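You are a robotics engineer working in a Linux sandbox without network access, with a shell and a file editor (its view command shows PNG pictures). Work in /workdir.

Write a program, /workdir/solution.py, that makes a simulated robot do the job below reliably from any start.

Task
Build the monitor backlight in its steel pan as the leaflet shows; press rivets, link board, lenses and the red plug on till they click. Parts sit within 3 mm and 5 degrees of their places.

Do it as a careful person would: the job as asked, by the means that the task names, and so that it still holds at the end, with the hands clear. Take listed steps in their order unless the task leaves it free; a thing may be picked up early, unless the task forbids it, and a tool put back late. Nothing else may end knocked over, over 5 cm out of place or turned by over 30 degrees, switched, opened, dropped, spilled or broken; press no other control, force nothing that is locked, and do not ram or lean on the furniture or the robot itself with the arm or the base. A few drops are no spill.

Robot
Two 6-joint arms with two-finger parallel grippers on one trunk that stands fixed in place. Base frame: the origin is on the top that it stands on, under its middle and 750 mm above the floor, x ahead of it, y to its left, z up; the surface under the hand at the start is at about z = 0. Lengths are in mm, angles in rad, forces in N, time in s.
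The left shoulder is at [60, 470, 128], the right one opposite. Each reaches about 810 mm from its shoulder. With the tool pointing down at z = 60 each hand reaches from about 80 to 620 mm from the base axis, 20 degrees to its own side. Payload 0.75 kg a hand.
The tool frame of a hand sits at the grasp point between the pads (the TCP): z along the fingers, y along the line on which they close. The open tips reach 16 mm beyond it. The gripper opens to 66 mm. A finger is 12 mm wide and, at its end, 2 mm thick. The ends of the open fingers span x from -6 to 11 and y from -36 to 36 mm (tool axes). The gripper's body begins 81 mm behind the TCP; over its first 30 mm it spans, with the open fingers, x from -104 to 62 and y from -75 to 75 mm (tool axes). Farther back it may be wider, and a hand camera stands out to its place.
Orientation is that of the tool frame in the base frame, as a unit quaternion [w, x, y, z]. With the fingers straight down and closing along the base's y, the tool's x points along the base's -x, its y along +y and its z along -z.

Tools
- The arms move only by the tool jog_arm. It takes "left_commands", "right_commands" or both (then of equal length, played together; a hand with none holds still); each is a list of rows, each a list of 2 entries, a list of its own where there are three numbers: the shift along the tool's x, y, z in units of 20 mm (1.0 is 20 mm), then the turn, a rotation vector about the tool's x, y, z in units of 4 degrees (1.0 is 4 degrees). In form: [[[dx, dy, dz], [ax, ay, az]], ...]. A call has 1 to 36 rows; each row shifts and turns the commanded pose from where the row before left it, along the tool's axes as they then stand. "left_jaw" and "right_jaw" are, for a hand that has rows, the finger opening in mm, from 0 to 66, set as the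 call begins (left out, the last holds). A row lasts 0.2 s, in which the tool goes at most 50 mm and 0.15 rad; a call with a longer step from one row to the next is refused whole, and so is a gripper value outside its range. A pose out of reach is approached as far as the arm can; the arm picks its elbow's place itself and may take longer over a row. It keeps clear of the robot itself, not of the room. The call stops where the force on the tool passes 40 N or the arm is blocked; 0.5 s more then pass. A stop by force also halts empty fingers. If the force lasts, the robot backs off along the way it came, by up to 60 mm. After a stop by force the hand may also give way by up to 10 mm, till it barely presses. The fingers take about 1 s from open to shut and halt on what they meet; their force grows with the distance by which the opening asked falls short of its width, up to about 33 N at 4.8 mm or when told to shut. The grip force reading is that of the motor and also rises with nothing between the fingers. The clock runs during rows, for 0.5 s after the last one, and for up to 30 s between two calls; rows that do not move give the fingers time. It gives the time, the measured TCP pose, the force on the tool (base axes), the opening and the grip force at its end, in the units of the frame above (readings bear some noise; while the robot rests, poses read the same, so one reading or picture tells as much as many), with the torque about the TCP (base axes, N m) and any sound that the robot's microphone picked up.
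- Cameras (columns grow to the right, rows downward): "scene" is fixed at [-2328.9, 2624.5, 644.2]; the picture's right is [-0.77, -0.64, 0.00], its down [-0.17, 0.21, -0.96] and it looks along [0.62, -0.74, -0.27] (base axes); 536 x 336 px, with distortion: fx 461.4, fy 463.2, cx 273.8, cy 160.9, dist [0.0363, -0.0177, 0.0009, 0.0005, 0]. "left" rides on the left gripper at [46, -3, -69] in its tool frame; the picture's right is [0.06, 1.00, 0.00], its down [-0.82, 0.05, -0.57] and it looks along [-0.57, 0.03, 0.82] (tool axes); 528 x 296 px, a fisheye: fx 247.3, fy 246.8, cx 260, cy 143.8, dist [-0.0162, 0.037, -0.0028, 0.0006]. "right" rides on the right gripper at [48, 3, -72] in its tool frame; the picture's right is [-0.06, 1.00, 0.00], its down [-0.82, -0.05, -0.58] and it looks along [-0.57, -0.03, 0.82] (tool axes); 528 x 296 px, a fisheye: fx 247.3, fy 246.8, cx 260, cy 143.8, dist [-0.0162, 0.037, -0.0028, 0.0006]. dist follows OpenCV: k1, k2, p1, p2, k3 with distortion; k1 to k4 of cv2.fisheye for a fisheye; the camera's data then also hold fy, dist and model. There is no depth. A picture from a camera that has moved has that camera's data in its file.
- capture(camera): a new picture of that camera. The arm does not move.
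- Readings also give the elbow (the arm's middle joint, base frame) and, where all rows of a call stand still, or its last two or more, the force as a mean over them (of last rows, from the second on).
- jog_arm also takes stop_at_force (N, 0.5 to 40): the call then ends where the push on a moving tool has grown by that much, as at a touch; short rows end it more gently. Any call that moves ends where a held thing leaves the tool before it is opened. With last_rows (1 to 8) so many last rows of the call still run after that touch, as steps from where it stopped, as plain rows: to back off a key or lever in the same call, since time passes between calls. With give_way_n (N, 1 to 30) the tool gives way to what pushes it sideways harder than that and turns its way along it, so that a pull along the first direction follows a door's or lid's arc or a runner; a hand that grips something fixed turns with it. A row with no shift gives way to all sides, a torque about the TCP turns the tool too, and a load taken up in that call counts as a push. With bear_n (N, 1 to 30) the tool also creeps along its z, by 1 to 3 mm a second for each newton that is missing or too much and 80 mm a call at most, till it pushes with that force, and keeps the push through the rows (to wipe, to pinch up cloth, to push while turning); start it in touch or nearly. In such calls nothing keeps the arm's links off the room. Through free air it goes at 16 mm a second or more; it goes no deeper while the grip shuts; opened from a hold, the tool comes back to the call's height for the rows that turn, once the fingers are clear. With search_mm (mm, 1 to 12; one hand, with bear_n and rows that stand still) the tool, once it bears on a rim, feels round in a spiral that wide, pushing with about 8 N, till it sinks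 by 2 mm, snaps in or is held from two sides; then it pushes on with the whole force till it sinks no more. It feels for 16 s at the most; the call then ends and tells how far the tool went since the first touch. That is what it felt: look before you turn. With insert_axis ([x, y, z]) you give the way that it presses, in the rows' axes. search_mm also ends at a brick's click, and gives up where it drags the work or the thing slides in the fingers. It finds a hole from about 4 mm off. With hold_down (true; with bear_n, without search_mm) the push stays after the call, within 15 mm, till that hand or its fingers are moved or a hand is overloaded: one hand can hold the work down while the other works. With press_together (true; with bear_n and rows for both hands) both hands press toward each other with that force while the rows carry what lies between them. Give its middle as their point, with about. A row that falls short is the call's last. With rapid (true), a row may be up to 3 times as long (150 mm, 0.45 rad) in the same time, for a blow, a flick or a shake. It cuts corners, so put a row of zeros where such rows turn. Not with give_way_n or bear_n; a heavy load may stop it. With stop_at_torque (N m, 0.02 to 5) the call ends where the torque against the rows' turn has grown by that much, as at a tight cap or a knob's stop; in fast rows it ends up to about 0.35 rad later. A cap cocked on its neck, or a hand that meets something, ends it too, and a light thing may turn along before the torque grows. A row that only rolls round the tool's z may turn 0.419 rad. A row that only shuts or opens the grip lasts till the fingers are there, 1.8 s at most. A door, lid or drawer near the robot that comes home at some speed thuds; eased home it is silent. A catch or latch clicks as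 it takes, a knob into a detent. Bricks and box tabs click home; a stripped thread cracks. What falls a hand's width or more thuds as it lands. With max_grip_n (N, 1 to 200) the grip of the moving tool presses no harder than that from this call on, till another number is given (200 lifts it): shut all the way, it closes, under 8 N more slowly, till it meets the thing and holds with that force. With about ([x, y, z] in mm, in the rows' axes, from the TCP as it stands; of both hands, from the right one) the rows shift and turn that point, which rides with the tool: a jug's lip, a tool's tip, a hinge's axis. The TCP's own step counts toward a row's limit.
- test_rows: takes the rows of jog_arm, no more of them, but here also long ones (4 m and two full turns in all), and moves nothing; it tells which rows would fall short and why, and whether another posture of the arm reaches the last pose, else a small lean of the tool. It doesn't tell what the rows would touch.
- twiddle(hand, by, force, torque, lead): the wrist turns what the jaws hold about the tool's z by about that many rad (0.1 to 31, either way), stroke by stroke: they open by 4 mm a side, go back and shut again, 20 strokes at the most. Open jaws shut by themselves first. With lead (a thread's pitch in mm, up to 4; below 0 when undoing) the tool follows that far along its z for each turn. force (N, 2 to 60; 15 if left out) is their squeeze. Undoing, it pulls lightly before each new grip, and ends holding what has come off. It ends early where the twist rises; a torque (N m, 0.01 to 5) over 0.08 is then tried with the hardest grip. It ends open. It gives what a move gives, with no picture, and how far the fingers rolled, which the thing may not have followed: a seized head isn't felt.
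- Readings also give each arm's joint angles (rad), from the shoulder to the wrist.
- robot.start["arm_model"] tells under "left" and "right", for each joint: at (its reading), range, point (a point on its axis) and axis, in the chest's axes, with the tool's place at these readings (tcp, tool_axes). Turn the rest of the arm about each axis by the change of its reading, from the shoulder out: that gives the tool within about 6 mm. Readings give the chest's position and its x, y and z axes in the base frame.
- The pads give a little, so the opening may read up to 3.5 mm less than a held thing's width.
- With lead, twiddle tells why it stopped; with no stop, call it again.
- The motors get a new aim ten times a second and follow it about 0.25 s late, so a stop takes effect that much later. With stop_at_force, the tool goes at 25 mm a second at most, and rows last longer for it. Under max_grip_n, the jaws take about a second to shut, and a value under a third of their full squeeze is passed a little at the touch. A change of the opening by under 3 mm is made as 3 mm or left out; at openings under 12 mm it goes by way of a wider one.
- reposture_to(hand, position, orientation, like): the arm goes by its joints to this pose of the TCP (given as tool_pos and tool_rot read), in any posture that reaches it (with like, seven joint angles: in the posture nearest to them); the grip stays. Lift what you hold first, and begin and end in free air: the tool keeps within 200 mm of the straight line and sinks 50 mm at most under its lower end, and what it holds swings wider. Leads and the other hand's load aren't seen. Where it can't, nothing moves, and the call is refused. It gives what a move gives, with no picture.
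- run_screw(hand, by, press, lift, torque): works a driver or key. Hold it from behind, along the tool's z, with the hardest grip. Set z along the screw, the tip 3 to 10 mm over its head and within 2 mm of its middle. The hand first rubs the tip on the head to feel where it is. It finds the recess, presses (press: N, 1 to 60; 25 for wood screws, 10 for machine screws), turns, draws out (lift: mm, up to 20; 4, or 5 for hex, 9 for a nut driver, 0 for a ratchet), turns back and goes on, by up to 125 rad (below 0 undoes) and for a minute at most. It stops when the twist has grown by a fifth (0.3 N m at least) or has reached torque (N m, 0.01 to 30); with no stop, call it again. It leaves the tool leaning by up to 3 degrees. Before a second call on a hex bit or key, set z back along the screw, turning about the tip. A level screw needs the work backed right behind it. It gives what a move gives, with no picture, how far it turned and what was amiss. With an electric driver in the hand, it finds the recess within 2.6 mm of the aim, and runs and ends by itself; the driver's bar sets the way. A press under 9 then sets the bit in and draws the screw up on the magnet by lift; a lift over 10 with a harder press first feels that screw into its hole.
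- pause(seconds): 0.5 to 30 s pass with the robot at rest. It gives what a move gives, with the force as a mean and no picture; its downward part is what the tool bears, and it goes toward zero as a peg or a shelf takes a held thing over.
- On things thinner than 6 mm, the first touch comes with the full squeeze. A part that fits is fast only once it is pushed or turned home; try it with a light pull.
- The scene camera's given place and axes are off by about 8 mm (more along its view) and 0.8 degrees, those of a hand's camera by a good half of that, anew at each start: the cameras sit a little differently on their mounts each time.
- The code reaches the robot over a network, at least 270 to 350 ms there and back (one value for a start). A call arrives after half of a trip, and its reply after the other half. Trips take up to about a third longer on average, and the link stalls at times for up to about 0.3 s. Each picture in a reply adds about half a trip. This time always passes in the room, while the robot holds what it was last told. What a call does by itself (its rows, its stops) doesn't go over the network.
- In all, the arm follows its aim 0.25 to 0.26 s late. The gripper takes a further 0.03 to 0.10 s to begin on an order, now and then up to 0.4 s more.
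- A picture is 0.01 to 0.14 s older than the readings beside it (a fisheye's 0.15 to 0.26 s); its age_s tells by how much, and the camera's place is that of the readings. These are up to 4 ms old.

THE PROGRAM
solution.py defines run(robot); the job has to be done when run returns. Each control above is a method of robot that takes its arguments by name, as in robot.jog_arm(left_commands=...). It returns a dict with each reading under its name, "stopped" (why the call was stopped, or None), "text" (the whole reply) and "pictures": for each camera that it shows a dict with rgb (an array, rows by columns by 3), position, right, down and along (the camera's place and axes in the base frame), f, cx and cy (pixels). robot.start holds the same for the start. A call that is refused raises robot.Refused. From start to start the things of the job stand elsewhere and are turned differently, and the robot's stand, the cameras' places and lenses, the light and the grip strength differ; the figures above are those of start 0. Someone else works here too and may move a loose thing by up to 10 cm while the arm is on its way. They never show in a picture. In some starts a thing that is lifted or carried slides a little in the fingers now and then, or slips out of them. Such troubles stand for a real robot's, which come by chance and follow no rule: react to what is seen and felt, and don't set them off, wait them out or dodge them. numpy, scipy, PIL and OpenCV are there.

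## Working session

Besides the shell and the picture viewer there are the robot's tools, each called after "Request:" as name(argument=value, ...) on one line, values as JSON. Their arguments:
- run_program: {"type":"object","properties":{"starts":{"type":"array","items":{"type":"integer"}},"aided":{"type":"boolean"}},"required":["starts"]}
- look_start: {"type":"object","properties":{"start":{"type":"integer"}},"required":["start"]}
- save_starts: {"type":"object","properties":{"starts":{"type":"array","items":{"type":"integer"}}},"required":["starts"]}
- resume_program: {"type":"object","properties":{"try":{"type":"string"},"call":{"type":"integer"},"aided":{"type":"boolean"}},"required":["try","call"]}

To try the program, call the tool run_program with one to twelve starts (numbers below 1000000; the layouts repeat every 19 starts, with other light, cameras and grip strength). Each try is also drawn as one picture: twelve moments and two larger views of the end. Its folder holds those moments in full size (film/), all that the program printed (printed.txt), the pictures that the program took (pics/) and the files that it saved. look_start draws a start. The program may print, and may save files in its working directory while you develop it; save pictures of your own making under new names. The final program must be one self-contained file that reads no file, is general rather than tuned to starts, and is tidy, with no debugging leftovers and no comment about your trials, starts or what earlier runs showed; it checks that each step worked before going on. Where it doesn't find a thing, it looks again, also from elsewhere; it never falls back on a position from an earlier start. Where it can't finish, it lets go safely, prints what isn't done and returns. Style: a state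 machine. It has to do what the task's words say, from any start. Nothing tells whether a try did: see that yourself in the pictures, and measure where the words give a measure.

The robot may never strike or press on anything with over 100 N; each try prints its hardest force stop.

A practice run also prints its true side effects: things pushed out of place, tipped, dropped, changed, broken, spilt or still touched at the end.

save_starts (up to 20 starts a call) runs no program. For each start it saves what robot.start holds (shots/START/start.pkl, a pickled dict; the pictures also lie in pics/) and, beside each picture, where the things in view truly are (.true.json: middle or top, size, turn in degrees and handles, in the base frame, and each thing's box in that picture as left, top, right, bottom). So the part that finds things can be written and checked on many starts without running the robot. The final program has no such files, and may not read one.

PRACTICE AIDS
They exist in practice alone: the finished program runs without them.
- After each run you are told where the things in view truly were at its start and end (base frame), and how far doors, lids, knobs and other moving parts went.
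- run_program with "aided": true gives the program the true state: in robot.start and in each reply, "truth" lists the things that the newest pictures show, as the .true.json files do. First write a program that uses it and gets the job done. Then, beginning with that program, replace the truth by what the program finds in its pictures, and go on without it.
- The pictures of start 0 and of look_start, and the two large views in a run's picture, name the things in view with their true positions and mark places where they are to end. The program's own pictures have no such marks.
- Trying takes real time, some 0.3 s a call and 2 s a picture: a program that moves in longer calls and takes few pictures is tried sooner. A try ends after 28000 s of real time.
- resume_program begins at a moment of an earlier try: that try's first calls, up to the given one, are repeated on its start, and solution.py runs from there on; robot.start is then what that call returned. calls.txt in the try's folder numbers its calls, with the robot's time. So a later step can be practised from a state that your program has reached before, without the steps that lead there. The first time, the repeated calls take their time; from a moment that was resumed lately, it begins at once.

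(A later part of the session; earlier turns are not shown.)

```bash
cd /workdir; cat src/c_shapes.py; sed -n 82,110p src/d_arm.py; cat src/f_cell.py
```

```text
from b_vision import *
# ---------------------------------------------------------------- shapes (mm)
# The kit's frame has its origin on the table under the pan's middle, x away from the robot, y to its left.

BOARD_TOP, BOARD_X, BOARD_Y = 7.0, 160.0, 320.0
RIB_X, RIB_TOP, BAR_LEVEL = 34.0, 13.8, 15.0
PIN_Y, BOSS_Y, BLADE_Y = 70.0, -88.0, 92.0
LED_YS = (46.0, -6.0, -58.0)
REST_YS, REST_TOP = (185.0, 250.0), 15.0
RIVET_HOLDERS, PLUG_HOLDER, HOLDER_TOP = ((-20.0, -250.0), (-20.0, -200.0)), (122.1, 0.0), 15.7
OUTLET, ROOT = np.array([66.0, 70.0, 23.8]), np.array([8.9, 0.0, 8.0])      # the cord's ends, on the pan and the plug
CORD_STEPS, CORD_STEP = 40, 4.0


def kit_shape():
    """What is fixed: table, board, the pan's jig and the holders."""
    top = BOARD_TOP
    solids = [box((-330, 600), (-600, 700), (-5, 0), "table", False),
              box((-BOARD_X, BOARD_X), (-BOARD_Y, BOARD_Y), (0, top), "board"),
              peg(140, -300, 6, top - 0.1, top + 0.2, "line"),
              box((113.1, 131.1), (-12.8, 12.8), (top, HOLDER_TOP), "pink"),
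              box((119.4, 124.8), (-6.5, 6.5), (HOLDER_TOP - 0.1, HOLDER_TOP + 0.02), "hole")]
    for x, y in RIVET_HOLDERS:
        solids += [box((x - 8.8, x + 8.8), (y - 8.8, y + 8.8), (top, HOLDER_TOP), "pink"),
                   box((x - 2.4, x + 2.4), (y - 2.4, y + 2.4), (HOLDER_TOP - 0.1, HOLDER_TOP + 0.02), "hole")]
    for s in (-1, 1):
        solids += [box((s * 68.9, s * 80.7), (-91.9, 91.9), (top, 15.6), "cream"),
                   box((-50.9, 50.9), (s * 115.9, s * 127.6), (top, 15.6), "cream"),
                   box((s * 152.5, s * 153.4), (-312, 312), (top - 0.1, top + 0.02), "line"),
                   box((-152, 152), (s * 312.5, s * 313.4), (top - 0.1, top + 0.02), "line")]
        solids += [box((s * 46, s * 54), (y - 15, y + 15), (top, REST_TOP), "pink") for y in REST_YS]
    return solids


def pan_shape():
    """The pan, which has a millimetre of play in its jig."""
    top, floor, rim = BOARD_TOP, 10.5, 18.3
    solids = [box((-67, 67), (-114, 114), (top, floor), "steel", False),
              peg(0, BLADE_Y, 3.9, floor, 18.2, "cream"), peg(0, BLADE_Y, 1.6, 18.2, 23.8, "cream"),
              box((-5.65, 5.65), (-90, -50), (floor - 0.1, floor + 0.02), "white"),
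              box((54.2, 65.6), (59.3, 80.6), (floor, 25.6), "black")]
    for s in (-1, 1):
        for heights, tracked in (((floor, rim), True), ((top, floor), False)):
            solids += [box((s * 65.85, s * 68), (-115, 115), heights, "steel", tracked),
                       box((-68, 68), (s * 112.85, s * 115), heights, "steel", tracked)]
        x = s * RIB_X
        solids += [box((x - 5.5, x + 5.5), (-83, 99.4), (floor, RIB_TOP), "steel"),
                   peg(x, BOSS_Y, 5.5, floor, RIB_TOP, "steel"),
                   peg(x, BOSS_Y, 1.9, RIB_TOP - 0.1, RIB_TOP + 0.02, "hole"),
                   peg(x, PIN_Y, 1.7, RIB_TOP, 21.3, "steel")]
    return solids


def bar_shape():
    """Origin under its middle, y toward the brass blade."""
    solids = [box((-9.2, 9.2), (-100, 100), (0, 3), "white"),
              box((-2.9, 2.9), (BLADE_Y - 1.1, BLADE_Y + 1.1), (3, 8.5), "brass")]
    solids += [peg(0, y, 2.1, 2.9, 3.02, "hole") for y in (PIN_Y, BOSS_Y)]
    for y in LED_YS:
        solids += [peg(0, y, 3.85, 3, 5.1, "white"), box((-1.6, 1.6), (y - 1.6, y + 1.6), (6, 6.12), "yellow")]
    return solids


def rivet_shape():
    """Origin under the head, z up through it."""
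    return [lathe(0, 0, [(5.3, 0), (5.9, 0.6), (5.9, 8.4), (5.3, 9)], "black"),
            lathe(0, 0, [(1.3, -6.9), (1.9, -5.9), (1.9, 0)], "black")]


def link_shape():
    """Origin under the middle of the green board, x along it, z toward the plug's socket."""
    solids = [box((-44, 44), (-8, 8), (0, 1.9), "green"), box((-9.1, 9.1), (-5.4, 5.4), (1.9, 9.8), "cream"),
              box((-6.5, 6.5), (-2.7, 2.7), (9.7, 9.82), "hole"), peg(0, 0, 4.7, -6.9, 0, "cream")]
    return solids + [box((x - 6.1, x + 6.1), (-4.5, 4.5), (-7, 0), "cream") for x in (-RIB_X, RIB_X)]


def lens_shape():
    """Origin in the middle of its flat side, which has the hole; z toward the dome."""
    return [lathe(0, 0, [(8.4, 0), (8.4, 7.3), (7.9, 8.0), (6.5, 9.0), (3.5, 10)], "lens"),
            peg(0, 0, 4.15, -0.02, 0.1, "lens")]


def plug_shape():
    """Origin where the nose leaves the body, z away from the nose, x toward the cord."""
    half, corners = np.array([8.95, 5.9, 6.43]), box((-1, 1), (-1, 1), (-1, 1), "red").points
    body = [corner * (half - 0.7 * (1 - face)) + half * EZ for corner in corners for face in np.eye(3)]
    return [Solid(body, "red"), box((-6.1, 6.1), (-2.1, 2.1), (-6.8, 0), "cream")]


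def finger_shape():
    """The finger on the +y side, shut. Origin between the fingers' ends, axes those of the tool."""
    def block(profile, ys):
        return [(x, y, z) for x, z in profile for y in ys]
    waist = block(((12.8, -40), (-19.2, -40)), (3.93, 19.4))
    return [Solid(block(((4.95, 0), (-4.95, 0)), (-0.05, 1.6)) + waist, "finger"),
            Solid(waist + block(((19, -56), (-31, -71)), (5, 24)), "finger", False),
            Solid(block(((18, -54), (24, -58), (26, -64), (24, -72), (16, -100), (-30, -100), (-31, -71)), (5, 27)),
                  "finger", False),
            Solid(block(((14, -73), (-28, -73), (14, -110), (-28, -110)), (7, 42)), "finger", False)]


KIT, FINGER = kit_shape(), finger_shape()
OTHER_FINGER = [Solid(s.points * [1, -1, 1], "finger", s.tracked) for s in FINGER]


def fingers(opening):
    return [(FINGER, pose((0, opening / 2, 0))), (OTHER_FINGER, pose((0, -opening / 2, 0)))]
    def calibrate(self, rounds=1):
        """Fits the errors to the sightings: (joint angles, the focus as seen, that pose's covariance)."""
        prior = np.diag(1 / np.r_[0.01, 0.02, 0.02, 0.04, 0.04, 0.06, 500, 500, 3, 0.005, 0.005, 1, np.ones(6)] ** 2)
        prior[12:, 12:] = self.mount_weight
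        for _ in range(rounds):
            state = np.r_[self.offsets, 0, 0, self.base[2, 3], rotvec(self.base)[:2], 0,
                          log6(inv(self.mount @ FOCUS) @ self.camera @ FOCUS)]
            information, pull = prior.copy(), -prior @ state
            rows = []
            for q, seen, cover in self.sightings:
                focus, slopes = self.view_slopes(q)
                rows.append((slopes, log6(inv(focus) @ seen), np.linalg.inv(cover + READING_COVER)))
            misses = np.array([miss @ weight @ miss for _, miss, weight in rows])
            for (slopes, miss, weight), trust in zip(rows, 1 / (1 + misses / max(15, 2 * np.median(misses)))):
                information += trust * slopes.T @ weight @ slopes
                pull += trust * slopes.T @ weight @ miss
            self.cover = np.linalg.inv(information)
            step = self.cover @ pull
            self.offsets = self.offsets + step[:6]
            self.base = exp6(step[6:12]) @ self.base
            self.camera = self.camera @ FOCUS @ exp6(step[12:]) @ inv(FOCUS)
        return misses
from e_move import *
# ---------------------------------------------------------------- finding the kit


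def plan_view(things, half, step):
    """Seen from above: 1 where these things are light, -1 where they are dark."""
    xs, ys = (np.arange(-n, n + 1, step) for n in half)
    eye = np.array([0, 0, 3000.0])
    points = np.stack(np.broadcast_arrays(xs[:, None], ys, 10.0), -1)
    paint = cast(eye, unit(points.reshape(-1, 3) - eye), things)[2].reshape(points.shape[:2])
    return np.where(PAINT_YUV[paint, 0] > 100, 1.0, -1.0).astype(np.float32)


def guess_kit(pictures, things, step=5.0):
    """Lays the pictures on the table and finds the kit's pattern there. Gives the base's pose in the kit."""
    xs, ys = np.arange(-100, 900, step), np.arange(-750, 750, step)
    points = np.stack(np.broadcast_arrays(xs[:, None], ys, 10.0), -1)
    total, count = np.zeros(points.shape[:2], np.float32), np.zeros(points.shape[:2], np.float32)
    for picture in pictures:
        eye, pixels = picture.frame[:3, 3], picture.project(points)
        rays = unit(points - eye)
        free = cast(eye, rays.reshape(-1, 3), picture.riders())[0].reshape(count.shape) == 0
        seen = picture.inside(pixels) & free & (rays[..., 2] < -0.55)
        light = picture.sample(pixels)[..., 0]
        if seen.any():
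            total += seen * np.tanh(4 * np.log((light + 1) / (0.55 * np.percentile(light[seen], 92))))
            count += seen
    total /= np.maximum(count, 1)
    pattern = np.pad(plan_view(things, (180, 350), step), ((35, 35), (8, 8)))
    middle, best = (np.array(pattern.shape[::-1]) - 1) / 2, (-np.inf, None)
    for turn in np.arange(-40, 41, 4.0):
        turned = cv2.warpAffine(pattern, cv2.getRotationMatrix2D(tuple(middle), turn, 1), pattern.shape[::-1])
        _, score, _, (column, row) = cv2.minMaxLoc(cv2.matchTemplate(total, turned, cv2.TM_CCORR))
        if score > best[0]:
            best = score, pose((xs[row] + middle[1] * step, ys[column] + middle[0] * step, 0), about(2, turn * DEG))
    return inv(best[1])


def fit_camera(picture, things, sigma, stages, most=600):
    """Corrects the picture's pose so that the things fall where they are seen."""
    fit = Fit([picture], things, [], picture.frame @ FOCUS, sigma, stages, spacing=4, most=most)
    picture.frame = inv(fit.motion) @ picture.frame
    return fit


def search_camera(picture, things, guesses, sigma):
    """Like fit_camera, from several rough guesses."""
    tried = []
    for guess in guesses:
        picture.frame = guess
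        tried.append((fit_camera(picture, things, sigma, ((6, 5), (3, 5), (2, 4), (1, 3), (1, 2))), picture.frame))
    fit, picture.frame = max(tried, key=lambda entry: entry[0].support)
    return fit


def fit_mount(arm, pictures):
    """Finds the camera's place on the hand, and its blur, from the open fingers' outlines."""
    lightest = copy.copy(pictures[0])
    lightest.rgb, lightest.own = np.max([p.rgb for p in pictures], 0), []
    lightest.tint(1)
    guesses = [arm.mount @ pose(d) for d in np.r_[[(0, 0, 0)], 7 * np.eye(3), -7 * np.eye(3), [12 * EZ, -12 * EZ]]]
    fit = search_camera(lightest, fingers(arm.opening), guesses, (7, 7, 9, 0.004, 0.004, 0.004))
    fit = fit_camera(lightest, fingers(arm.opening), (3, 3, 3, 0.01, 0.01, 0.01), ((1, 2), (1, 2)))
    if fit.support > 0.4:
        arm.camera = arm.mount = lightest.frame
        arm.mount_weight = np.linalg.inv(2 * fit.cover + np.diag([0.4, 0.4, 1.5, 0.003, 0.003, 0.003]) ** 2)
    return fit.support


def fit_blur(pictures, things):
    blurs, misfits = np.array([0.6, 0.75, 0.9, 1.1, 1.3, 1.55, 1.8]), []
    for blur in blurs:
        for picture in pictures:
            picture.blur = blur
        misfits.append(np.mean(np.log(np.hstack([Profiles(p, things, [], 1, 6, 200).misfit.min(1) for p in pictures]))))
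    return float(blurs[np.argmin(misfits)])


def place_picture(arm, picture):
    """Gives a picture the pose that the arm's readings say, and the fingers that are in its way."""
    picture.frame = arm.tip_at(picture.joints) @ arm.camera
    picture.own = [(solids, inv(arm.camera) @ place) for solids, place in fingers(picture.opening)]


def fit_arm(arm, pictures, things):
    """Calibrates an arm from its first pictures. Gives how many of them agree."""
    arm.base, arm.offsets, arm.sightings = np.eye(4), np.zeros(6), []
    for picture in pictures:
        place_picture(arm, picture)
    arm.base = guess_kit(pictures, things)
    for rough in (True, True, False):
        arm.sightings = []
        for picture in pictures:
            place_picture(arm, picture)
            picture.balance(things)
            turns = np.r_[[(0, 0, 0)], 3 * DEG * np.eye(3)[:2], -3 * DEG * np.eye(3)[:2]] if rough else [(0, 0, 0)]
            fit = search_camera(picture, things, [picture.frame @ pose(rotation=rot(t)) for t in turns],
                                (15, 15, 15, 0.06, 0.06, 0.06) if rough else (3, 3, 3, 0.01, 0.01, 0.01))
            if fit.support > 0.4:
                arm.sightings.append((picture.joints, picture.frame @ FOCUS, 2 * fit.cover))
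        if not arm.sightings:
            return 0
        misses = arm.calibrate(8)
    return int(np.sum(misses < 40))
```

```bash
cd /workdir; ls; wc -l src/*; mkdir -p bak/src_035; cp src/* bak/src_035/; cat build.py; cat stub.py
```

```text
__pycache__
bak
base.py
build.py
crop.py
dev.py
e1.py
e2.py
e3.py
e4.py
e5.py
e6.py
ed.py
exp.py
final.py
fing.pkl
fing2.pkl
geo.py
kit1.pkl
lay.py
lg.sh
mont.py
p1.py
p2.py
pics
pl.sh
runs
shots
solution.py
src
start0
stub.py
t1.py
t10.py
t100.py
t101.py
t102.py
t103.py
t104.py
t105.py
t106.py
t107.py
t108.py
t109.py
t11.py
t110.py
t111.py
t112.py
t113.py
t114.py
t115.py
t12.py
t13.py
t14.py
t15.py
t16.py
t17.py
t18.py
t19.py
t2.py
t20.py
t21.py
t22.py
t3.py
t30.py
t31.py
t32.py
t33.py
t34.py
t35.py
t36.py
t37.py
t38.py
t39.py
t4.py
t40.py
t41.py
t42.py
t43.py
t44.py
t45.py
t46.py
t47.py
t48.py
t49.py
t5.py
t50.py
t51.py
t52.py
t53.py
t54.py
t55.py
t56.py
t57.py
t58.py
t59.py
t6.py
t60.py
t61.py
t62.py
t63.py
t64.py
t65.py
t66.py
t7.py
t70.py
t71.py
t72.py
t73.py
t74.py
t75.py
t76.py
t77.py
t78.py
t79.py
t8.py
t80.py
t81.py
t82.py
t83.py
t84.py
t9.py
t90.py
t91.py
t92.py
t93.py
t94.py
t95.py
t96.py
t97.py
t98.py
t99.py
tr.py
v
      0 src/__pycache__
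    106 src/a_math.py
    382 src/b_vision.py
    107 src/c_shapes.py
    103 src/d_arm.py
    194 src/e_move.py
    104 src/f_cell.py
    197 src/g_parts.py
    282 src/h_plan.py
      6 src/head.txt
    306 src/i_find.py
    237 src/j_work.py
    385 src/k_job.py
   2409 total
"""src/*.py -> final.py (copy it to solution.py for unaided tries)"""
import ast,glob,re
out=open('/workdir/src/head.txt').read()
for f in sorted(glob.glob('/workdir/src/[a-z]_*.py')):
    text=open(f).read(); lines=text.split('\n'); drop=set()
    for n in ast.walk(ast.parse(text)):
        if (isinstance(n,ast.Expr) and isinstance(n.value,ast.Call) and getattr(n.value.func,'id','')=='note'
            or isinstance(n,ast.FunctionDef) and n.name=='note' or isinstance(n,ast.ImportFrom) and n.names[0].name=='*'):
            drop|=set(range(n.lineno-1,n.end_lineno))
    out+='\n'.join(l for i,l in enumerate(lines) if i not in drop).strip('\n')+'\n\n\n'
out=out.rstrip('\n')+'\n'
open('/workdir/final.py','w').write(out); compile(out,'final','exec')
print(len(out.split('\n')),'lines; long:',[i+1 for i,l in enumerate(out.split('\n')) if len(l)>120])
import os,sys; os.environ['OPENBLAS_NUM_THREADS']='1'; sys.path.insert(0,'/workdir')
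from dev import *
def run(robot):
    harness(robot)wc: src/__pycache__: Is a directory
cp: -r not specified; omitting directory 'src/__pycache__'
```

```bash
cd /workdir; python3 build.py
```

```text
2395 lines; long: [216, 444, 1044, 1100, 1362, 1642, 1660, 1705, 1733, 1961, 1996, 2005, 2168]
```

```bash
cd /workdir; for n in 216 444 1044 1100 1362 1642 1660 1705 1733 1961 1996 2005 2168; do echo "--- $n"; sed -n "$((n-1)),$((n+1))p" final.py; done; cat ed.py; for w in on_level 'spread' '\.found' '\.weight' '\.miss\b' 'cover' ; do echo "== $w"; grep -n "$w" src/*.py dev.py | cut -c1-150; done
```

```text
--- 216
        local, steps = apply(inv(pivot), points), np.repeat([0.05, 5e-4], 3)
        moved = self.project(np.array([apply(pivot @ exp6(twist), local) for twist in np.r_[np.diag(steps), [[0] * 6]]]))
        return np.moveaxis(moved[:6] - moved[6], 0, -1) / steps
--- 444
                                      colour ** 0 * gloss[:, None], colour * np.eye(3)], -1)
        terms = self.detail(cv2.GaussianBlur(terms.reshape(self.size, self.size, -1), (5, 5), self.blur)).reshape(terms.shape)
        terms, light = (terms[self.used] / self.noise[..., None]).reshape(-1, len(self.USUAL)), self.USUAL
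--- 1044
        self.points = np.vstack([np.linspace(a, b, 2 + int(norm(b - a) / 3))
                                 for s in solids for a, b in s.points[s.edges[s.sharp, :2]]] + [s.points for s in solids])
        self.points = self.points[np.unique(self.points.round(1), axis=0, return_index=True)[1]]
--- 1100
PLUG = Kind("plug", plug_shape(), 1, 1, (90, -90, 180), 0.9, (6.8, 5.3, 3.8, 3.8), (16, 23, 30))
CORD_ROOT = Solid([ROOT + (x, 1.3 * np.cos(t), 1.3 * np.sin(t)) for x in (0, 7) for t in np.arange(8) * np.pi / 4], "red")

--- 1362
            twist = rotations_of(share * turns) @ np.swapaxes(frames[:, -1], -1, -2)
            rows = np.concatenate([0.3 * np.swapaxes(slopes[:, -1], 1, 2), 4 * axes.reshape(len(ends), -1, 3).swapaxes(1, 2),
                                   0.1 * slopes[:, 2:-1, :, 2] * (sunk > -0.5)[..., None]], 1)
--- 1642
                        turn = pose(kind.core, about(axis % 3, 1.3 * way / kind.reach)) @ pose(-kind.core)
                        tried = self.rated(self.rested(place @ turn if axis > 2 else shifted(place, way * np.eye(3)[axis])))
                        if tried[0] <= gain:
--- 1660
            topples = apply(grounded(kind, place, self.ground) - dropped(kind, place, self.ground), kind.middle)[2]
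            amiss = 0.2 * np.clip(max(hovers, sunk) - 1, 0, 3) + 0.06 * np.clip(topples - 0.3, 0, 2) * (kind is not PLUG)
        return 0.6 * fit.support + self.rated(place)[0] - amiss, place
--- 1705
    along = np.array([np.cos(heading), np.sin(heading), 0])
    return [dropped(kind, pose(middle + slide * along, about(2, heading + turn - (kind is BAR) * np.pi / 2)) @ rest, ground)
            for rest in kind.rests for turn in (0, np.pi) for slide in ((-8, 0, 8) if kind is BAR else (0,))]
--- 1733
        around, eye = point + 9 * np.r_[np.eye(3)[:2], -np.eye(3)[:2]], picture.frame[:3, 3]
        if picture.inside(picture.project(around), 6).all() and not cast(eye, unit(around - eye), picture.riders())[0].any():
            rated.append(((eye - point)[2] ** 0.5 / norm(eye - point) ** 1.5, len(rated), picture))
--- 1961
                    part = Part(kind, place)
                    if self.missing(kind) and all(norm(p.middle - part.middle) > 10 for p in self.parts if not p.seated):
                        self.parts.append(part)
--- 1996
                start = max((shifted(tipped, shift) for shift in shifts), key=lambda p: rough.gain(kind.solids, p))
                tried.append(fitted(start, pose(apply(start, kind.core), pads[:3, :3]), (1.5, 0.4, 1.5, 0.01, 0.1, 0.02)))
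            far = np.array([norm(rotvec(inv(expected) @ each[2])) > 0.3 for each in tried])
--- 2005
    def see_seat(self, picture, seat):
        """Finds where the pan has got to in its jig, then the seat's bearer if that has play. Gives whether it shows."""
        built, bearer, pivot = [part for part in self.parts if part.seated], seat.on.part, pose(seat.place[:3, 3])
--- 2168
        arm.lower(shifted(move.pick, 23 * way), way=way)
        merit, place = confirm(part.kind, part.place, [cell.look(arm)], cell.things(part), (1.5, 1.5, 0.2, 0.01, 0.01, 0.05))
        if merit < GLIMPSED:
def sub(f,a,b,n=1):
    f='/workdir/src/'+[x for x in __import__('os').listdir('/workdir/src') if x.startswith(f+'_')][0] if len(f)==1 else f
    s=open(f).read(); assert s.count(a)>=1,(f,a); assert n==0 or s.count(a)==1,('many',f,a); open(f,'w').write(s.replace(a,b))
def between(f,a,b,new):
    f='/workdir/src/'+[x for x in __import__('os').listdir('/workdir/src') if x.startswith(f+'_')][0] if len(f)==1 else f
    s=open(f).read(); i=s.index(a); j=s.index(b,i) if b else len(s); open(f,'w').write(s[:i]+new+s[j:])
== on_level
src/b_vision.py:118:    def on_level(self, pixels, height):
== spread
src/a_math.py:89:def spread_out(frames, points):
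src/b_vision.py:133:        """Evenly spread pixels, rows by columns."""
src/b_vision.py:249:        spread = PAINT_SPREAD[paint] + 0.25 * side
src/b_vision.py:260:            own = spread * np.abs(colour[..., channel]) + (4 + 0.07 * colour[..., 0] if channel else 3)
src/b_vision.py:354:    Results: motion (to be applied from the left), spread (of the twist) and support (0 to 1).
src/b_vision.py:382:        self.spread = np.sqrt(np.diag(self.cover))
src/h_plan.py:89:    gap = ground.gap(spread_out(some[near], BODY_POINTS), 8)
src/h_plan.py:96:    return ground.gap(spread_out(tips, FINGER_POINTS + FINGER_WAYS * openings[..., None, None]), margin)
src/h_plan.py:164:            misses = np.c_[0.3 * (arch(self.points[0], spread_out(ends, ROOT[None])[:, 0], share) - nodes[:, -1]),
src/i_find.py:209:    gaps = ground.gap(spread_out(places, kind.points), 0)
src/i_find.py:291:    paths, frames, scores, sides = spread_out(ends, ROOT[None]), ends[:, :3, :3], np.zeros(2), np.arange(2)
src/j_work.py:113:        lifts = np.clip(14 - ground.gap(spread_out(tips, points), 8), 0, 90) * (count > 1)
== \.found
src/b_vision.py:376:            self.found, self.weight, self.miss = found, weight, found - joined @ change
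== \.weight
src/b_vision.py:376:            self.found, self.weight, self.miss = found, weight, found - joined @ change
src/i_find.py:38:        self.weight = np.zeros(self.open.shape, np.float32)
src/i_find.py:39:        self.votes = {kind: np.zeros_like(self.weight) for kind in LOOKS}
src/i_find.py:67:        self.weight += weight
src/i_find.py:76:        share = self.votes[kind] / (self.weight + 0.1)
== \.miss\b
src/b_vision.py:376:            self.found, self.weight, self.miss = found, weight, found - joined @ change
src/b_vision.py:378:            self.support = float(np.mean((np.abs(self.miss) < 0.8 * coarse)
== cover
src/b_vision.py:263:            cover = ((mix * own[:, None] ** 2) @ mix.transpose(0, 2, 1) + 0.1 * mean * mean.transpose(0, 2, 1)
src/b_vision.py:266:            misfit = misfit + np.sum(miss * np.linalg.solve(cover, miss), 1)
src/b_vision.py:381:        self.cover = np.linalg.inv(information)
src/b_vision.py:382:        self.spread = np.sqrt(np.diag(self.cover))
src/d_arm.py:24:        self.sightings, self.cover = [], np.eye(18)
src/d_arm.py:91:            for q, seen, cover in self.sightings:
src/d_arm.py:93:                rows.append((slopes, log6(inv(focus) @ seen), np.linalg.inv(cover + READING_COVER)))
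src/d_arm.py:98:            self.cover = np.linalg.inv(information)
src/d_arm.py:99:            step = self.cover @ pull
src/e_move.py:171:        miss, cover = seen - leads @ self.drag, leads @ self.doubt @ leads.T + noise
src/e_move.py:172:        cover = cover * max(1, miss @ np.linalg.solve(cover, miss) / 25)
src/e_move.py:173:        gain = self.doubt @ leads.T @ np.linalg.inv(cover)
src/f_cell.py:66:        arm.mount_weight = np.linalg.inv(2 * fit.cover + np.diag([0.4, 0.4, 1.5, 0.003, 0.003, 0.003]) ** 2)
src/f_cell.py:100:                arm.sightings.append((picture.joints, picture.frame @ FOCUS, 2 * fit.cover))
src/g_parts.py:73:                        covered = np.mean((z < -0.7) & (x < 4.2 - 0.196 * z) & (x > -4.2 + 0.356 * z))
src/g_parts.py:74:                        options.append((0.15 / (covered + 0.01) + 0.03 * abs(side), len(options), tip))
src/i_find.py:5:LOOKS = {   # paint, how far its brightness and its hue may stray, and the length and width that it covers
src/j_work.py:60:            arm.sightings.append((picture.joints, picture.frame @ FOCUS, 2 * fit.cover))
src/k_job.py:350:    def recover(self):
```

```bash
cd /workdir; cat src/head.txt src/k_job.py
```

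```text
"""Builds the monitor backlight in its pan: two light bars, two rivets, the link board, six lenses, the red plug.

The hand cameras find the kit and the parts by fitting their shapes to the edges in the pictures; the same fits
calibrate the arms. A state machine (class Job, at the end) then takes one seat after the other: it looks at a part,
grasps it, measures it over its seat, feels it in, and pushes till it clicks. Lengths are in mm, forces in N.
"""
from j_work import *
# ---------------------------------------------------------------- the job


class State(Enum):
    CALIBRATE = auto()      # find the kit, and each arm's errors
    SURVEY = auto()         # look over the table for parts that are not known
    CHOOSE = auto()         # take the next seat, and a part for it or one that is in the way
    INSPECT = auto()        # look closely at that part
    GRASP = auto()
    LAY = auto()            # put it down on the board, to take it anew or to have it out of the way
    ALIGN = auto()          # hold it over its seat and measure both
    FIT = auto()            # feel it into its seat
    PUSH = auto()           # push it home
    LINE_UP = auto()        # swing a bar, by the rivet that is in its hole, till that hole is over the pan's
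    CHECK = auto()          # see that it has stayed there
    PRESS = auto()          # push it home with the fingertips
    AUDIT = auto()          # look over the whole build
    RECOVER = auto()        # after a move that was stopped or a part that slipped
    GIVE_UP = auto()
    FINISH = auto()


# How often a state may come up on the way to one seat.
PATIENCE = {State.CALIBRATE: 3, State.SURVEY: 6, State.CHOOSE: 24, State.INSPECT: 24, State.ALIGN: 14,
            State.RECOVER: 10}
TAPS, ROUNDS, SWINGS, PRESSES, AUDITS = 8, 4, 4, 2, 3


class Job:
    def __init__(self, robot):
        self.cell = Cell(robot)
        self.seats = self.cell.seats
        self.seat = self.part = self.move = self.cord = None
        self.arm, self.pictures = self.cell.arms[0], []
        self.visits = dict.fromkeys(State, 0)
        self.rounds = self.swings = self.presses = self.audits = self.progress = 0

    def run(self, state=State.CALIBRATE):
        while state:
            self.visits[state] += 1
            if self.visits[state] > PATIENCE.get(state, np.inf):
                state = State.GIVE_UP
            try:
                state = getattr(self, state.name.lower())()
            except Interrupted as reason:
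                print(f"{state.name.capitalize()} was interrupted: {reason}")
                state = {State.GIVE_UP: State.FINISH, State.FINISH: None}.get(state, State.RECOVER)
        undone = [seat.kind.name for seat in self.seats if not seat.part]
        print(f"Not done: {', '.join(undone)}." if undone else "The backlight is built.")

    @property
    def clicked(self):
        return self.cell.link.clicked

    @property
    def height(self):
        """How high the held part is above its target."""
        return (self.arm.tip @ self.arm.hold - self.move.target)[2, 3]

    def shun(self):
        """Has the present part taken in another way next time."""
        if self.move and self.move.part is self.part:
            self.part.shunned.append((self.move.arm.side, self.move.pick))

    def calibrate(self):
        cell, self.pictures = self.cell, []
        for arm in cell.arms[::-1]:
            cell.park(arm)
        for arm in cell.arms:
            pictures = cell.calibrate(arm, 15 + 25 * (self.visits[State.CALIBRATE] - 1))
            cell.park(arm)
            if not pictures:
                return State.CALIBRATE
            self.pictures += pictures
        cell.floor = Ground([(KIT, np.eye(4))] + surroundings(cell.arms))
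        return State.SURVEY

    def survey(self):
        cell, again = self.cell, self.visits[State.SURVEY] - 1
        spots = np.array(OVERVIEWS + WIDER_VIEWS * (again > 0)) + 35 * about(2, 2.4 * again)[:2, 0] * (again > 0)
        pictures, self.pictures = self.pictures + cell.overviews(spots, 25 * (again % 3) * (-1) ** again), []
        if again > 2:
            cell.refuted = []
        cell.take_stock(pictures)
        return State.SURVEY if not again and any(cell.missing(kind) for kind in LOOKS) else State.CHOOSE

    def choose(self):
        cell, self.presses = self.cell, 0
        self.seat = next((seat for seat in self.seats if not seat.part), None)
        if not self.seat:
            return State.AUDIT
        loose = [part for part in cell.parts if not part.seated]
        parts = ([part for part in loose if part.in_pan and len(part.shunned) < 4]
                 or [part for part in loose if part.kind is self.seat.kind])
        if not parts:
            return State.SURVEY
        self.part = min(parts, key=self.effort) if len(parts) > 1 else parts[0]
        return State.INSPECT

    def effort(self, part):
        if part.kind is not self.seat.kind:
            return -1.0
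        move = plan_move(self.cell.arms, part, self.seat.place, self.cell.ground(part), stops=False)
        return min(move.cost if move else np.inf, 2 * REGRASP) + 2.0 * len(part.shunned)

    def inspect(self):
        cell, part, expected = self.cell, self.part, self.part.middle
        pictures = cell.close_views(part, (0, 0, 40, -40)[self.visits[State.INSPECT] % 4])
        if not cell.find_again(part, pictures):
            cell.doubt(part)
            cell.parts.remove(part)
            self.pictures = pictures
            return State.SURVEY
        if norm(part.middle - expected) > 15:
            return State.INSPECT
        if not self.seat.on.part:
            return State.CHOOSE
        if part.kind is PLUG:
            pictures += cell.overviews([(part.middle[:2] + 2 * OUTLET[:2]) / 3 + (20, 0)])
            part.place, self.cord = trace_cord(part.place, pictures, cell.ground(part))
        else:
            self.cord = cord_near(part, pictures)
        if part.kind is not self.seat.kind:
            if not part.in_pan:
                return State.CHOOSE
        elif self.seat.holds(part.place):
            if part.home or part.kind is BAR:
                return self.accept()
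            if self.presses < PRESSES:
                return State.PRESS
        return State.GRASP

    def grasp(self):
        cell, part, ground = self.cell, self.part, self.cell.ground(self.part)
        wanted = part.kind is self.seat.kind
        goal = self.seat.place if wanted else next(s for s in self.seats if s.kind is part.kind).drawn
        move = self.move = plan_move(cell.arms, part, goal, ground, self.cord, direct=wanted)
        if not move:
            part.shunned.append((None, np.eye(4)))
            return State.CHOOSE
        arm = self.arm = move.arm
        note("plan", arm.side, move.final, move.cost, [round(np.arctan2(t[2, 0], -t[2, 2]) / DEG) for t in (move.pick, move.target @ move.grasp)], move.opening, move.target[:3, 3])
        way = part.kind.way_out(move.pick)
        cell.travel(arm, shifted(move.pick, 32 * way), jaw=move.opening + 10 * (part.kind is not PLUG))
        arm.lower(shifted(move.pick, 23 * way), way=way)
        merit, place = confirm(part.kind, part.place, [cell.look(arm)], cell.things(part), (1.5, 1.5, 0.2, 0.01, 0.01, 0.05))
        if merit < GLIMPSED:
            self.shun()
            return State.INSPECT
        part.place, move.pick = place, place @ inv(part.place) @ move.pick
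        for leeway in (1.8, 1.8, 4.5):
            arm.lower(shifted(move.pick, -0.2 * EZ), 13, way, move.opening)
            note("at", arm.tip[:3, 3] - move.pick[:3, 3])
            if norm((arm.tip - move.pick)[:3, 3]) < leeway:
                arm.jaws(0)
                break
        note("grip", arm.opening, move.width)
        if abs(arm.opening - (move.width - 1.2)) > 1.5:
            self.shun()
            if arm.opening < 3:
                cell.doubt(part)
            arm.jaws(move.opening)
            arm.rise(30, way)
            return State.INSPECT
        off = log6(inv(arm.tip) @ move.pick)
        arm.load, arm.gripped, arm.hold = part, arm.opening, exp6(off * [1, 0, 1, 0, 1, 0]) @ inv(move.grasp)
        self.rounds, self.presses, cell.link.clicked, part.home = 0, 0, False, False
        return State.ALIGN if move.final else State.LAY

    def lay(self):
        arm = self.arm
        tip = self.move.target @ inv(arm.hold)
        self.cell.travel(arm, shifted(tip, 20 * EZ))
        arm.lower(shifted(tip, 11 * EZ))
        arm.lower(shifted(tip, -0.5 * EZ), 4)
        note("laid", arm.tip[:3, 3] - tip[:3, 3])
        self.part.laid.append(self.move.target)
        self.let_go()
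        return State.INSPECT

    def put_back(self):
        """Makes the place where the part was taken its target again."""
        move, arm = self.move, self.arm
        place = move.pick @ arm.hold
        sunk = self.cell.ground().gap(apply(place, self.part.kind.points), 0)
        move.final, move.target, move.release = False, shifted(place, max(-sunk, 0) * EZ), move.opening
        self.shun()
        return State.LAY

    def let_go(self, force=0.0):
        """Opens the fingers, while they still bear down with this force, and rises."""
        arm = self.arm
        arm.load.place, arm.load = arm.tip @ arm.hold, None
        arm.bear(force)
        arm.jaws(self.move.release)
        arm.rise(36 if self.part.kind is PLUG else 28, self.part.kind.way_out(arm.tip))

    def align(self):
        cell, arm, seat = self.cell, self.arm, self.seat
        self.rounds, self.swings = self.rounds + 1, 0
        if self.rounds > ROUNDS:
            return self.put_back()
        tip = shifted(self.move.target @ inv(arm.hold), (seat.kind.entry + (6, 9)[self.rounds % 2 == 0]) * EZ)
        cell.travel(arm, shifted(tip, 9 * EZ))
        arm.lower(tip)
        picture, hold = cell.look(arm), arm.hold
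        held, borne = cell.see_load(arm, picture), cell.see_seat(picture, seat)
        if seat.kind is RIVET and (not borne and self.rounds > 1 or abs(seat.astray) > 4):
            seat.on.part.seated, seat.on.part = False, None
            return self.put_back()
        if not (held and borne):
            return State.ALIGN
        for tilt in (0, 3, -3, 6, -6):
            self.move.target = seat.like(self.part.place) @ pose(rotation=rot(arm.hold[1, :3] * tilt * DEG))
            if has_room(arm, cell.ground(), shifted(self.move.target @ inv(arm.hold), 0.8 * seat.kind.engaged * EZ)):
                note("tilt", tilt)
                return State.ALIGN if norm(rotvec(inv(hold) @ arm.hold)) > 0.3 else State.FIT
        return self.put_back()

    def fit(self):
        arm, kind = self.arm, self.seat.kind
        tip, caught, self.seat.tried = self.move.target @ inv(arm.hold), kind.caught, True
        search, low = Search(kind, tip, 0.7 + 0.3 * self.rounds), kind.engaged - 1.5
        for _ in range(TAPS):
            aim = search.best()
            over = arm.lower(shifted(tip, (*aim, low)), max(kind.entry + 3, caught + 4.5) - low)
            landed = arm.tip
            note("tap", aim, (over - tip)[:3, 3], (landed - tip)[:3, 3])
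            if self.height > caught and not self.clicked:
                arm.bear(kind.forces[0])
                note("trial", (arm.tip - tip)[:3, 3], self.clicked)
            yields = (landed - arm.tip)[2, 3] > 0.35
            if kind is PLUG and yields and caught < self.height < caught + 0.9 and not self.clicked:
                arm.bear(kind.forces[1])
                note("trial", (arm.tip - tip)[:3, 3], self.clicked)
            if self.height < caught or self.clicked:
                return State.PUSH
            search.missed([(place - tip)[:2, 3] for place in (over, landed)])
            caught = max(caught, self.height - 1.8)
        return State.ALIGN

    def push(self):
        arm, kind, start = self.arm, self.seat.kind, self.arm.tip
        for force in kind.forces:
            tipping = kind is PLUG and norm((arm.tip - start)[:2, 3]) > 2.5
            if not (self.clicked or tipping) and self.height > (1 if kind is BAR else -1.5):
                arm.bear(force)
                note("push", force, (arm.tip @ arm.hold - self.move.target)[:3, 3], self.clicked)
        if self.clicked or (self.plug_is_in() if kind is PLUG else self.height < kind.firm):
            self.let_go(2 if kind is BAR else 5)
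            return State.CHECK
        if kind is RIVET and self.height < kind.caught and self.swings < SWINGS:
            return State.LINE_UP
        return State.ALIGN

    def plug_is_in(self):
        """Whether the plug is seen to be in its socket; as it can tip in the fingers, their height won't tell."""
        arm = self.arm
        arm.bear(5)
        seen = self.cell.see_load(arm, self.cell.look(arm))
        note("in?", seen, log6(inv(self.seat.place) @ arm.tip @ arm.hold) * np.repeat([1, 1 / DEG], 3), self.seat.holds(arm.tip @ arm.hold))
        return seen and self.seat.holds(arm.tip @ arm.hold)

    def line_up(self):
        cell, arm, seat = self.cell, self.arm, self.seat
        self.swings += 1
        arm.bear(0)
        cell.see_seat(cell.look(arm), seat)
        shift = -np.clip(seat.astray, -1.5, 1.5) if abs(seat.astray) > 0.35 else 0.6 * (-1) ** self.swings
        before = arm.tip
        arm.slide((shift, 0, 0.4))
        seat.on.part.place = swung(seat.on.part.place, (arm.tip - before)[0, 3])
        return State.PUSH

    def check(self):
        cell, part = self.cell, self.part
        part.place, part.home = self.seat.like(part.place), self.clicked
        if part.home:                       # a plug may have clicked askew, and is pressed square
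            return State.PRESS if part.kind is PLUG and not self.presses else self.accept()
        if part.kind is BAR or self.presses:
            return State.INSPECT
        merit, place = confirm(part.kind, part.place, [cell.look(self.arm)], cell.things(part),
                               (0.7, 0.7, 0.7, 0.01, 0.01, 0.01))
        if merit < FOUND + 0.2 or not self.seat.holds(place):
            return State.INSPECT
        part.place = place
        return State.PRESS

    def accept(self):
        """The part is home in its seat. A bar can swing there till its rivet is in."""
        part, seat = self.part, self.seat
        if part.kind is RIVET:
            seat.on.part.place = seat.on.place
        if part.kind is BAR:
            part.place = swung(seat.place, apply(inv(seat.place) @ part.place, (0, BOSS_Y, 0))[0])
        else:
            part.place = seat.like(part.place)
        part.seated, seat.part, self.cell.link.clicked = True, part, False
        taken = sum(bool(each.part) for each in self.seats)
        if taken > self.progress:
            self.progress, self.visits = taken, dict.fromkeys(State, 0)
        return State.CHOOSE

    def press(self):
        cell, part, kind = self.cell, self.part, self.part.kind
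        self.presses, cell.link.clicked = self.presses + 1, part.home
        top = np.r_[part.place[:2, 3], self.seat.place[2, 3] + kind.points[:, 2].max()]
        headings, leans = (v.ravel() for v in np.meshgrid(np.arange(24) * np.pi / 12, np.array([0, -15, -30]) * DEG))
        rotations = pointing(headings, leans)
        tips = pose(top - 4.95 * rotations[..., 0] * (leans < 0)[:, None], rotations)
        costs = np.array([rate_hand(arm, cell.ground(), tips) + 2 * (leans < 0) for arm in cell.arms])
        side, best = np.unravel_index(costs.argmin(), costs.shape)
        if not np.isfinite(costs[side, best]):
            return State.INSPECT
        arm, tip = cell.arms[side], tips[best]
        self.arm = arm
        cell.travel(arm, shifted(tip, 22 * EZ), jaw=7)
        arm.lower(shifted(tip, 13 * EZ))
        arm.lower(shifted(tip, (kind.engaged - 1.5) * EZ), 5)
        note("poke", arm.tip[:3, 3] - tip[:3, 3])
        stands_out = arm.tip[2, 3] - tip[2, 3] > max(kind.firm, kind.engaged) + 2
        for force in () if stands_out else (23, 32):
            arm.bear(force)
            note("poke", force, arm.tip[:3, 3] - tip[:3, 3], self.clicked)
            if self.clicked or arm.tip[2, 3] < tip[2, 3] - 2.5:
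                break
        arm.bear(0)
        arm.rise(14)
        arm.rise(16, jaw=40)
        return State.INSPECT if stands_out else State.CHECK

    def audit(self):
        cell, self.audits = self.cell, self.audits + 1
        pictures = cell.overviews(((0, -60), (0, 55)))
        for seat in self.seats if self.audits <= AUDITS else ():
            part = seat.part
            if any(other.on is seat for other in self.seats):
                continue
            if not best_views(pictures, part.middle, 1):
                pictures += cell.close_views(part)
            merit, place = confirm(part.kind, part.place, best_views(pictures, part.middle, 2), cell.things(part),
                                   (1, 1, 0.7, 0.01, 0.01, 0.01))
            note("audit", part.kind.name, merit)
            if merit < GLIMPSED or not seat.holds(place):
                self.seat, self.part, seat.part, part.seated = seat, part, None, False
                return State.INSPECT
        return State.FINISH

    def recover(self):
        cell, arm, part = self.cell, self.arm, self.part
        if cell.floor is None:
            return State.CALIBRATE
        cell.link.call("pause", seconds=0.6)
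        if arm.load and self.clicked:
            self.let_go(5)
        elif arm.slipped:
            part.place, arm.load = dropped(part.kind, arm.tip @ arm.hold, cell.ground()), None
        for each in cell.arms:
            if each.tip[2, 3] < TRAVEL - 5:
                if not each.load:
                    each.jaws(each.opening + 5)
                each.rise(TRAVEL - each.tip[2, 3])
        if arm.load:
            return State.ALIGN if self.move.final else State.LAY
        if part not in cell.parts or part.seated:
            return State.CHOOSE
        if self.clicked and part.kind is self.seat.kind:
            return State.CHECK
        self.shun()
        return State.INSPECT

    def give_up(self):
        if self.arm.load:
            self.put_back()
            self.lay()
        return State.FINISH

    def finish(self):
        for arm in self.cell.arms:
            self.cell.park(arm)


def run(robot):
    Job(robot).run()
```

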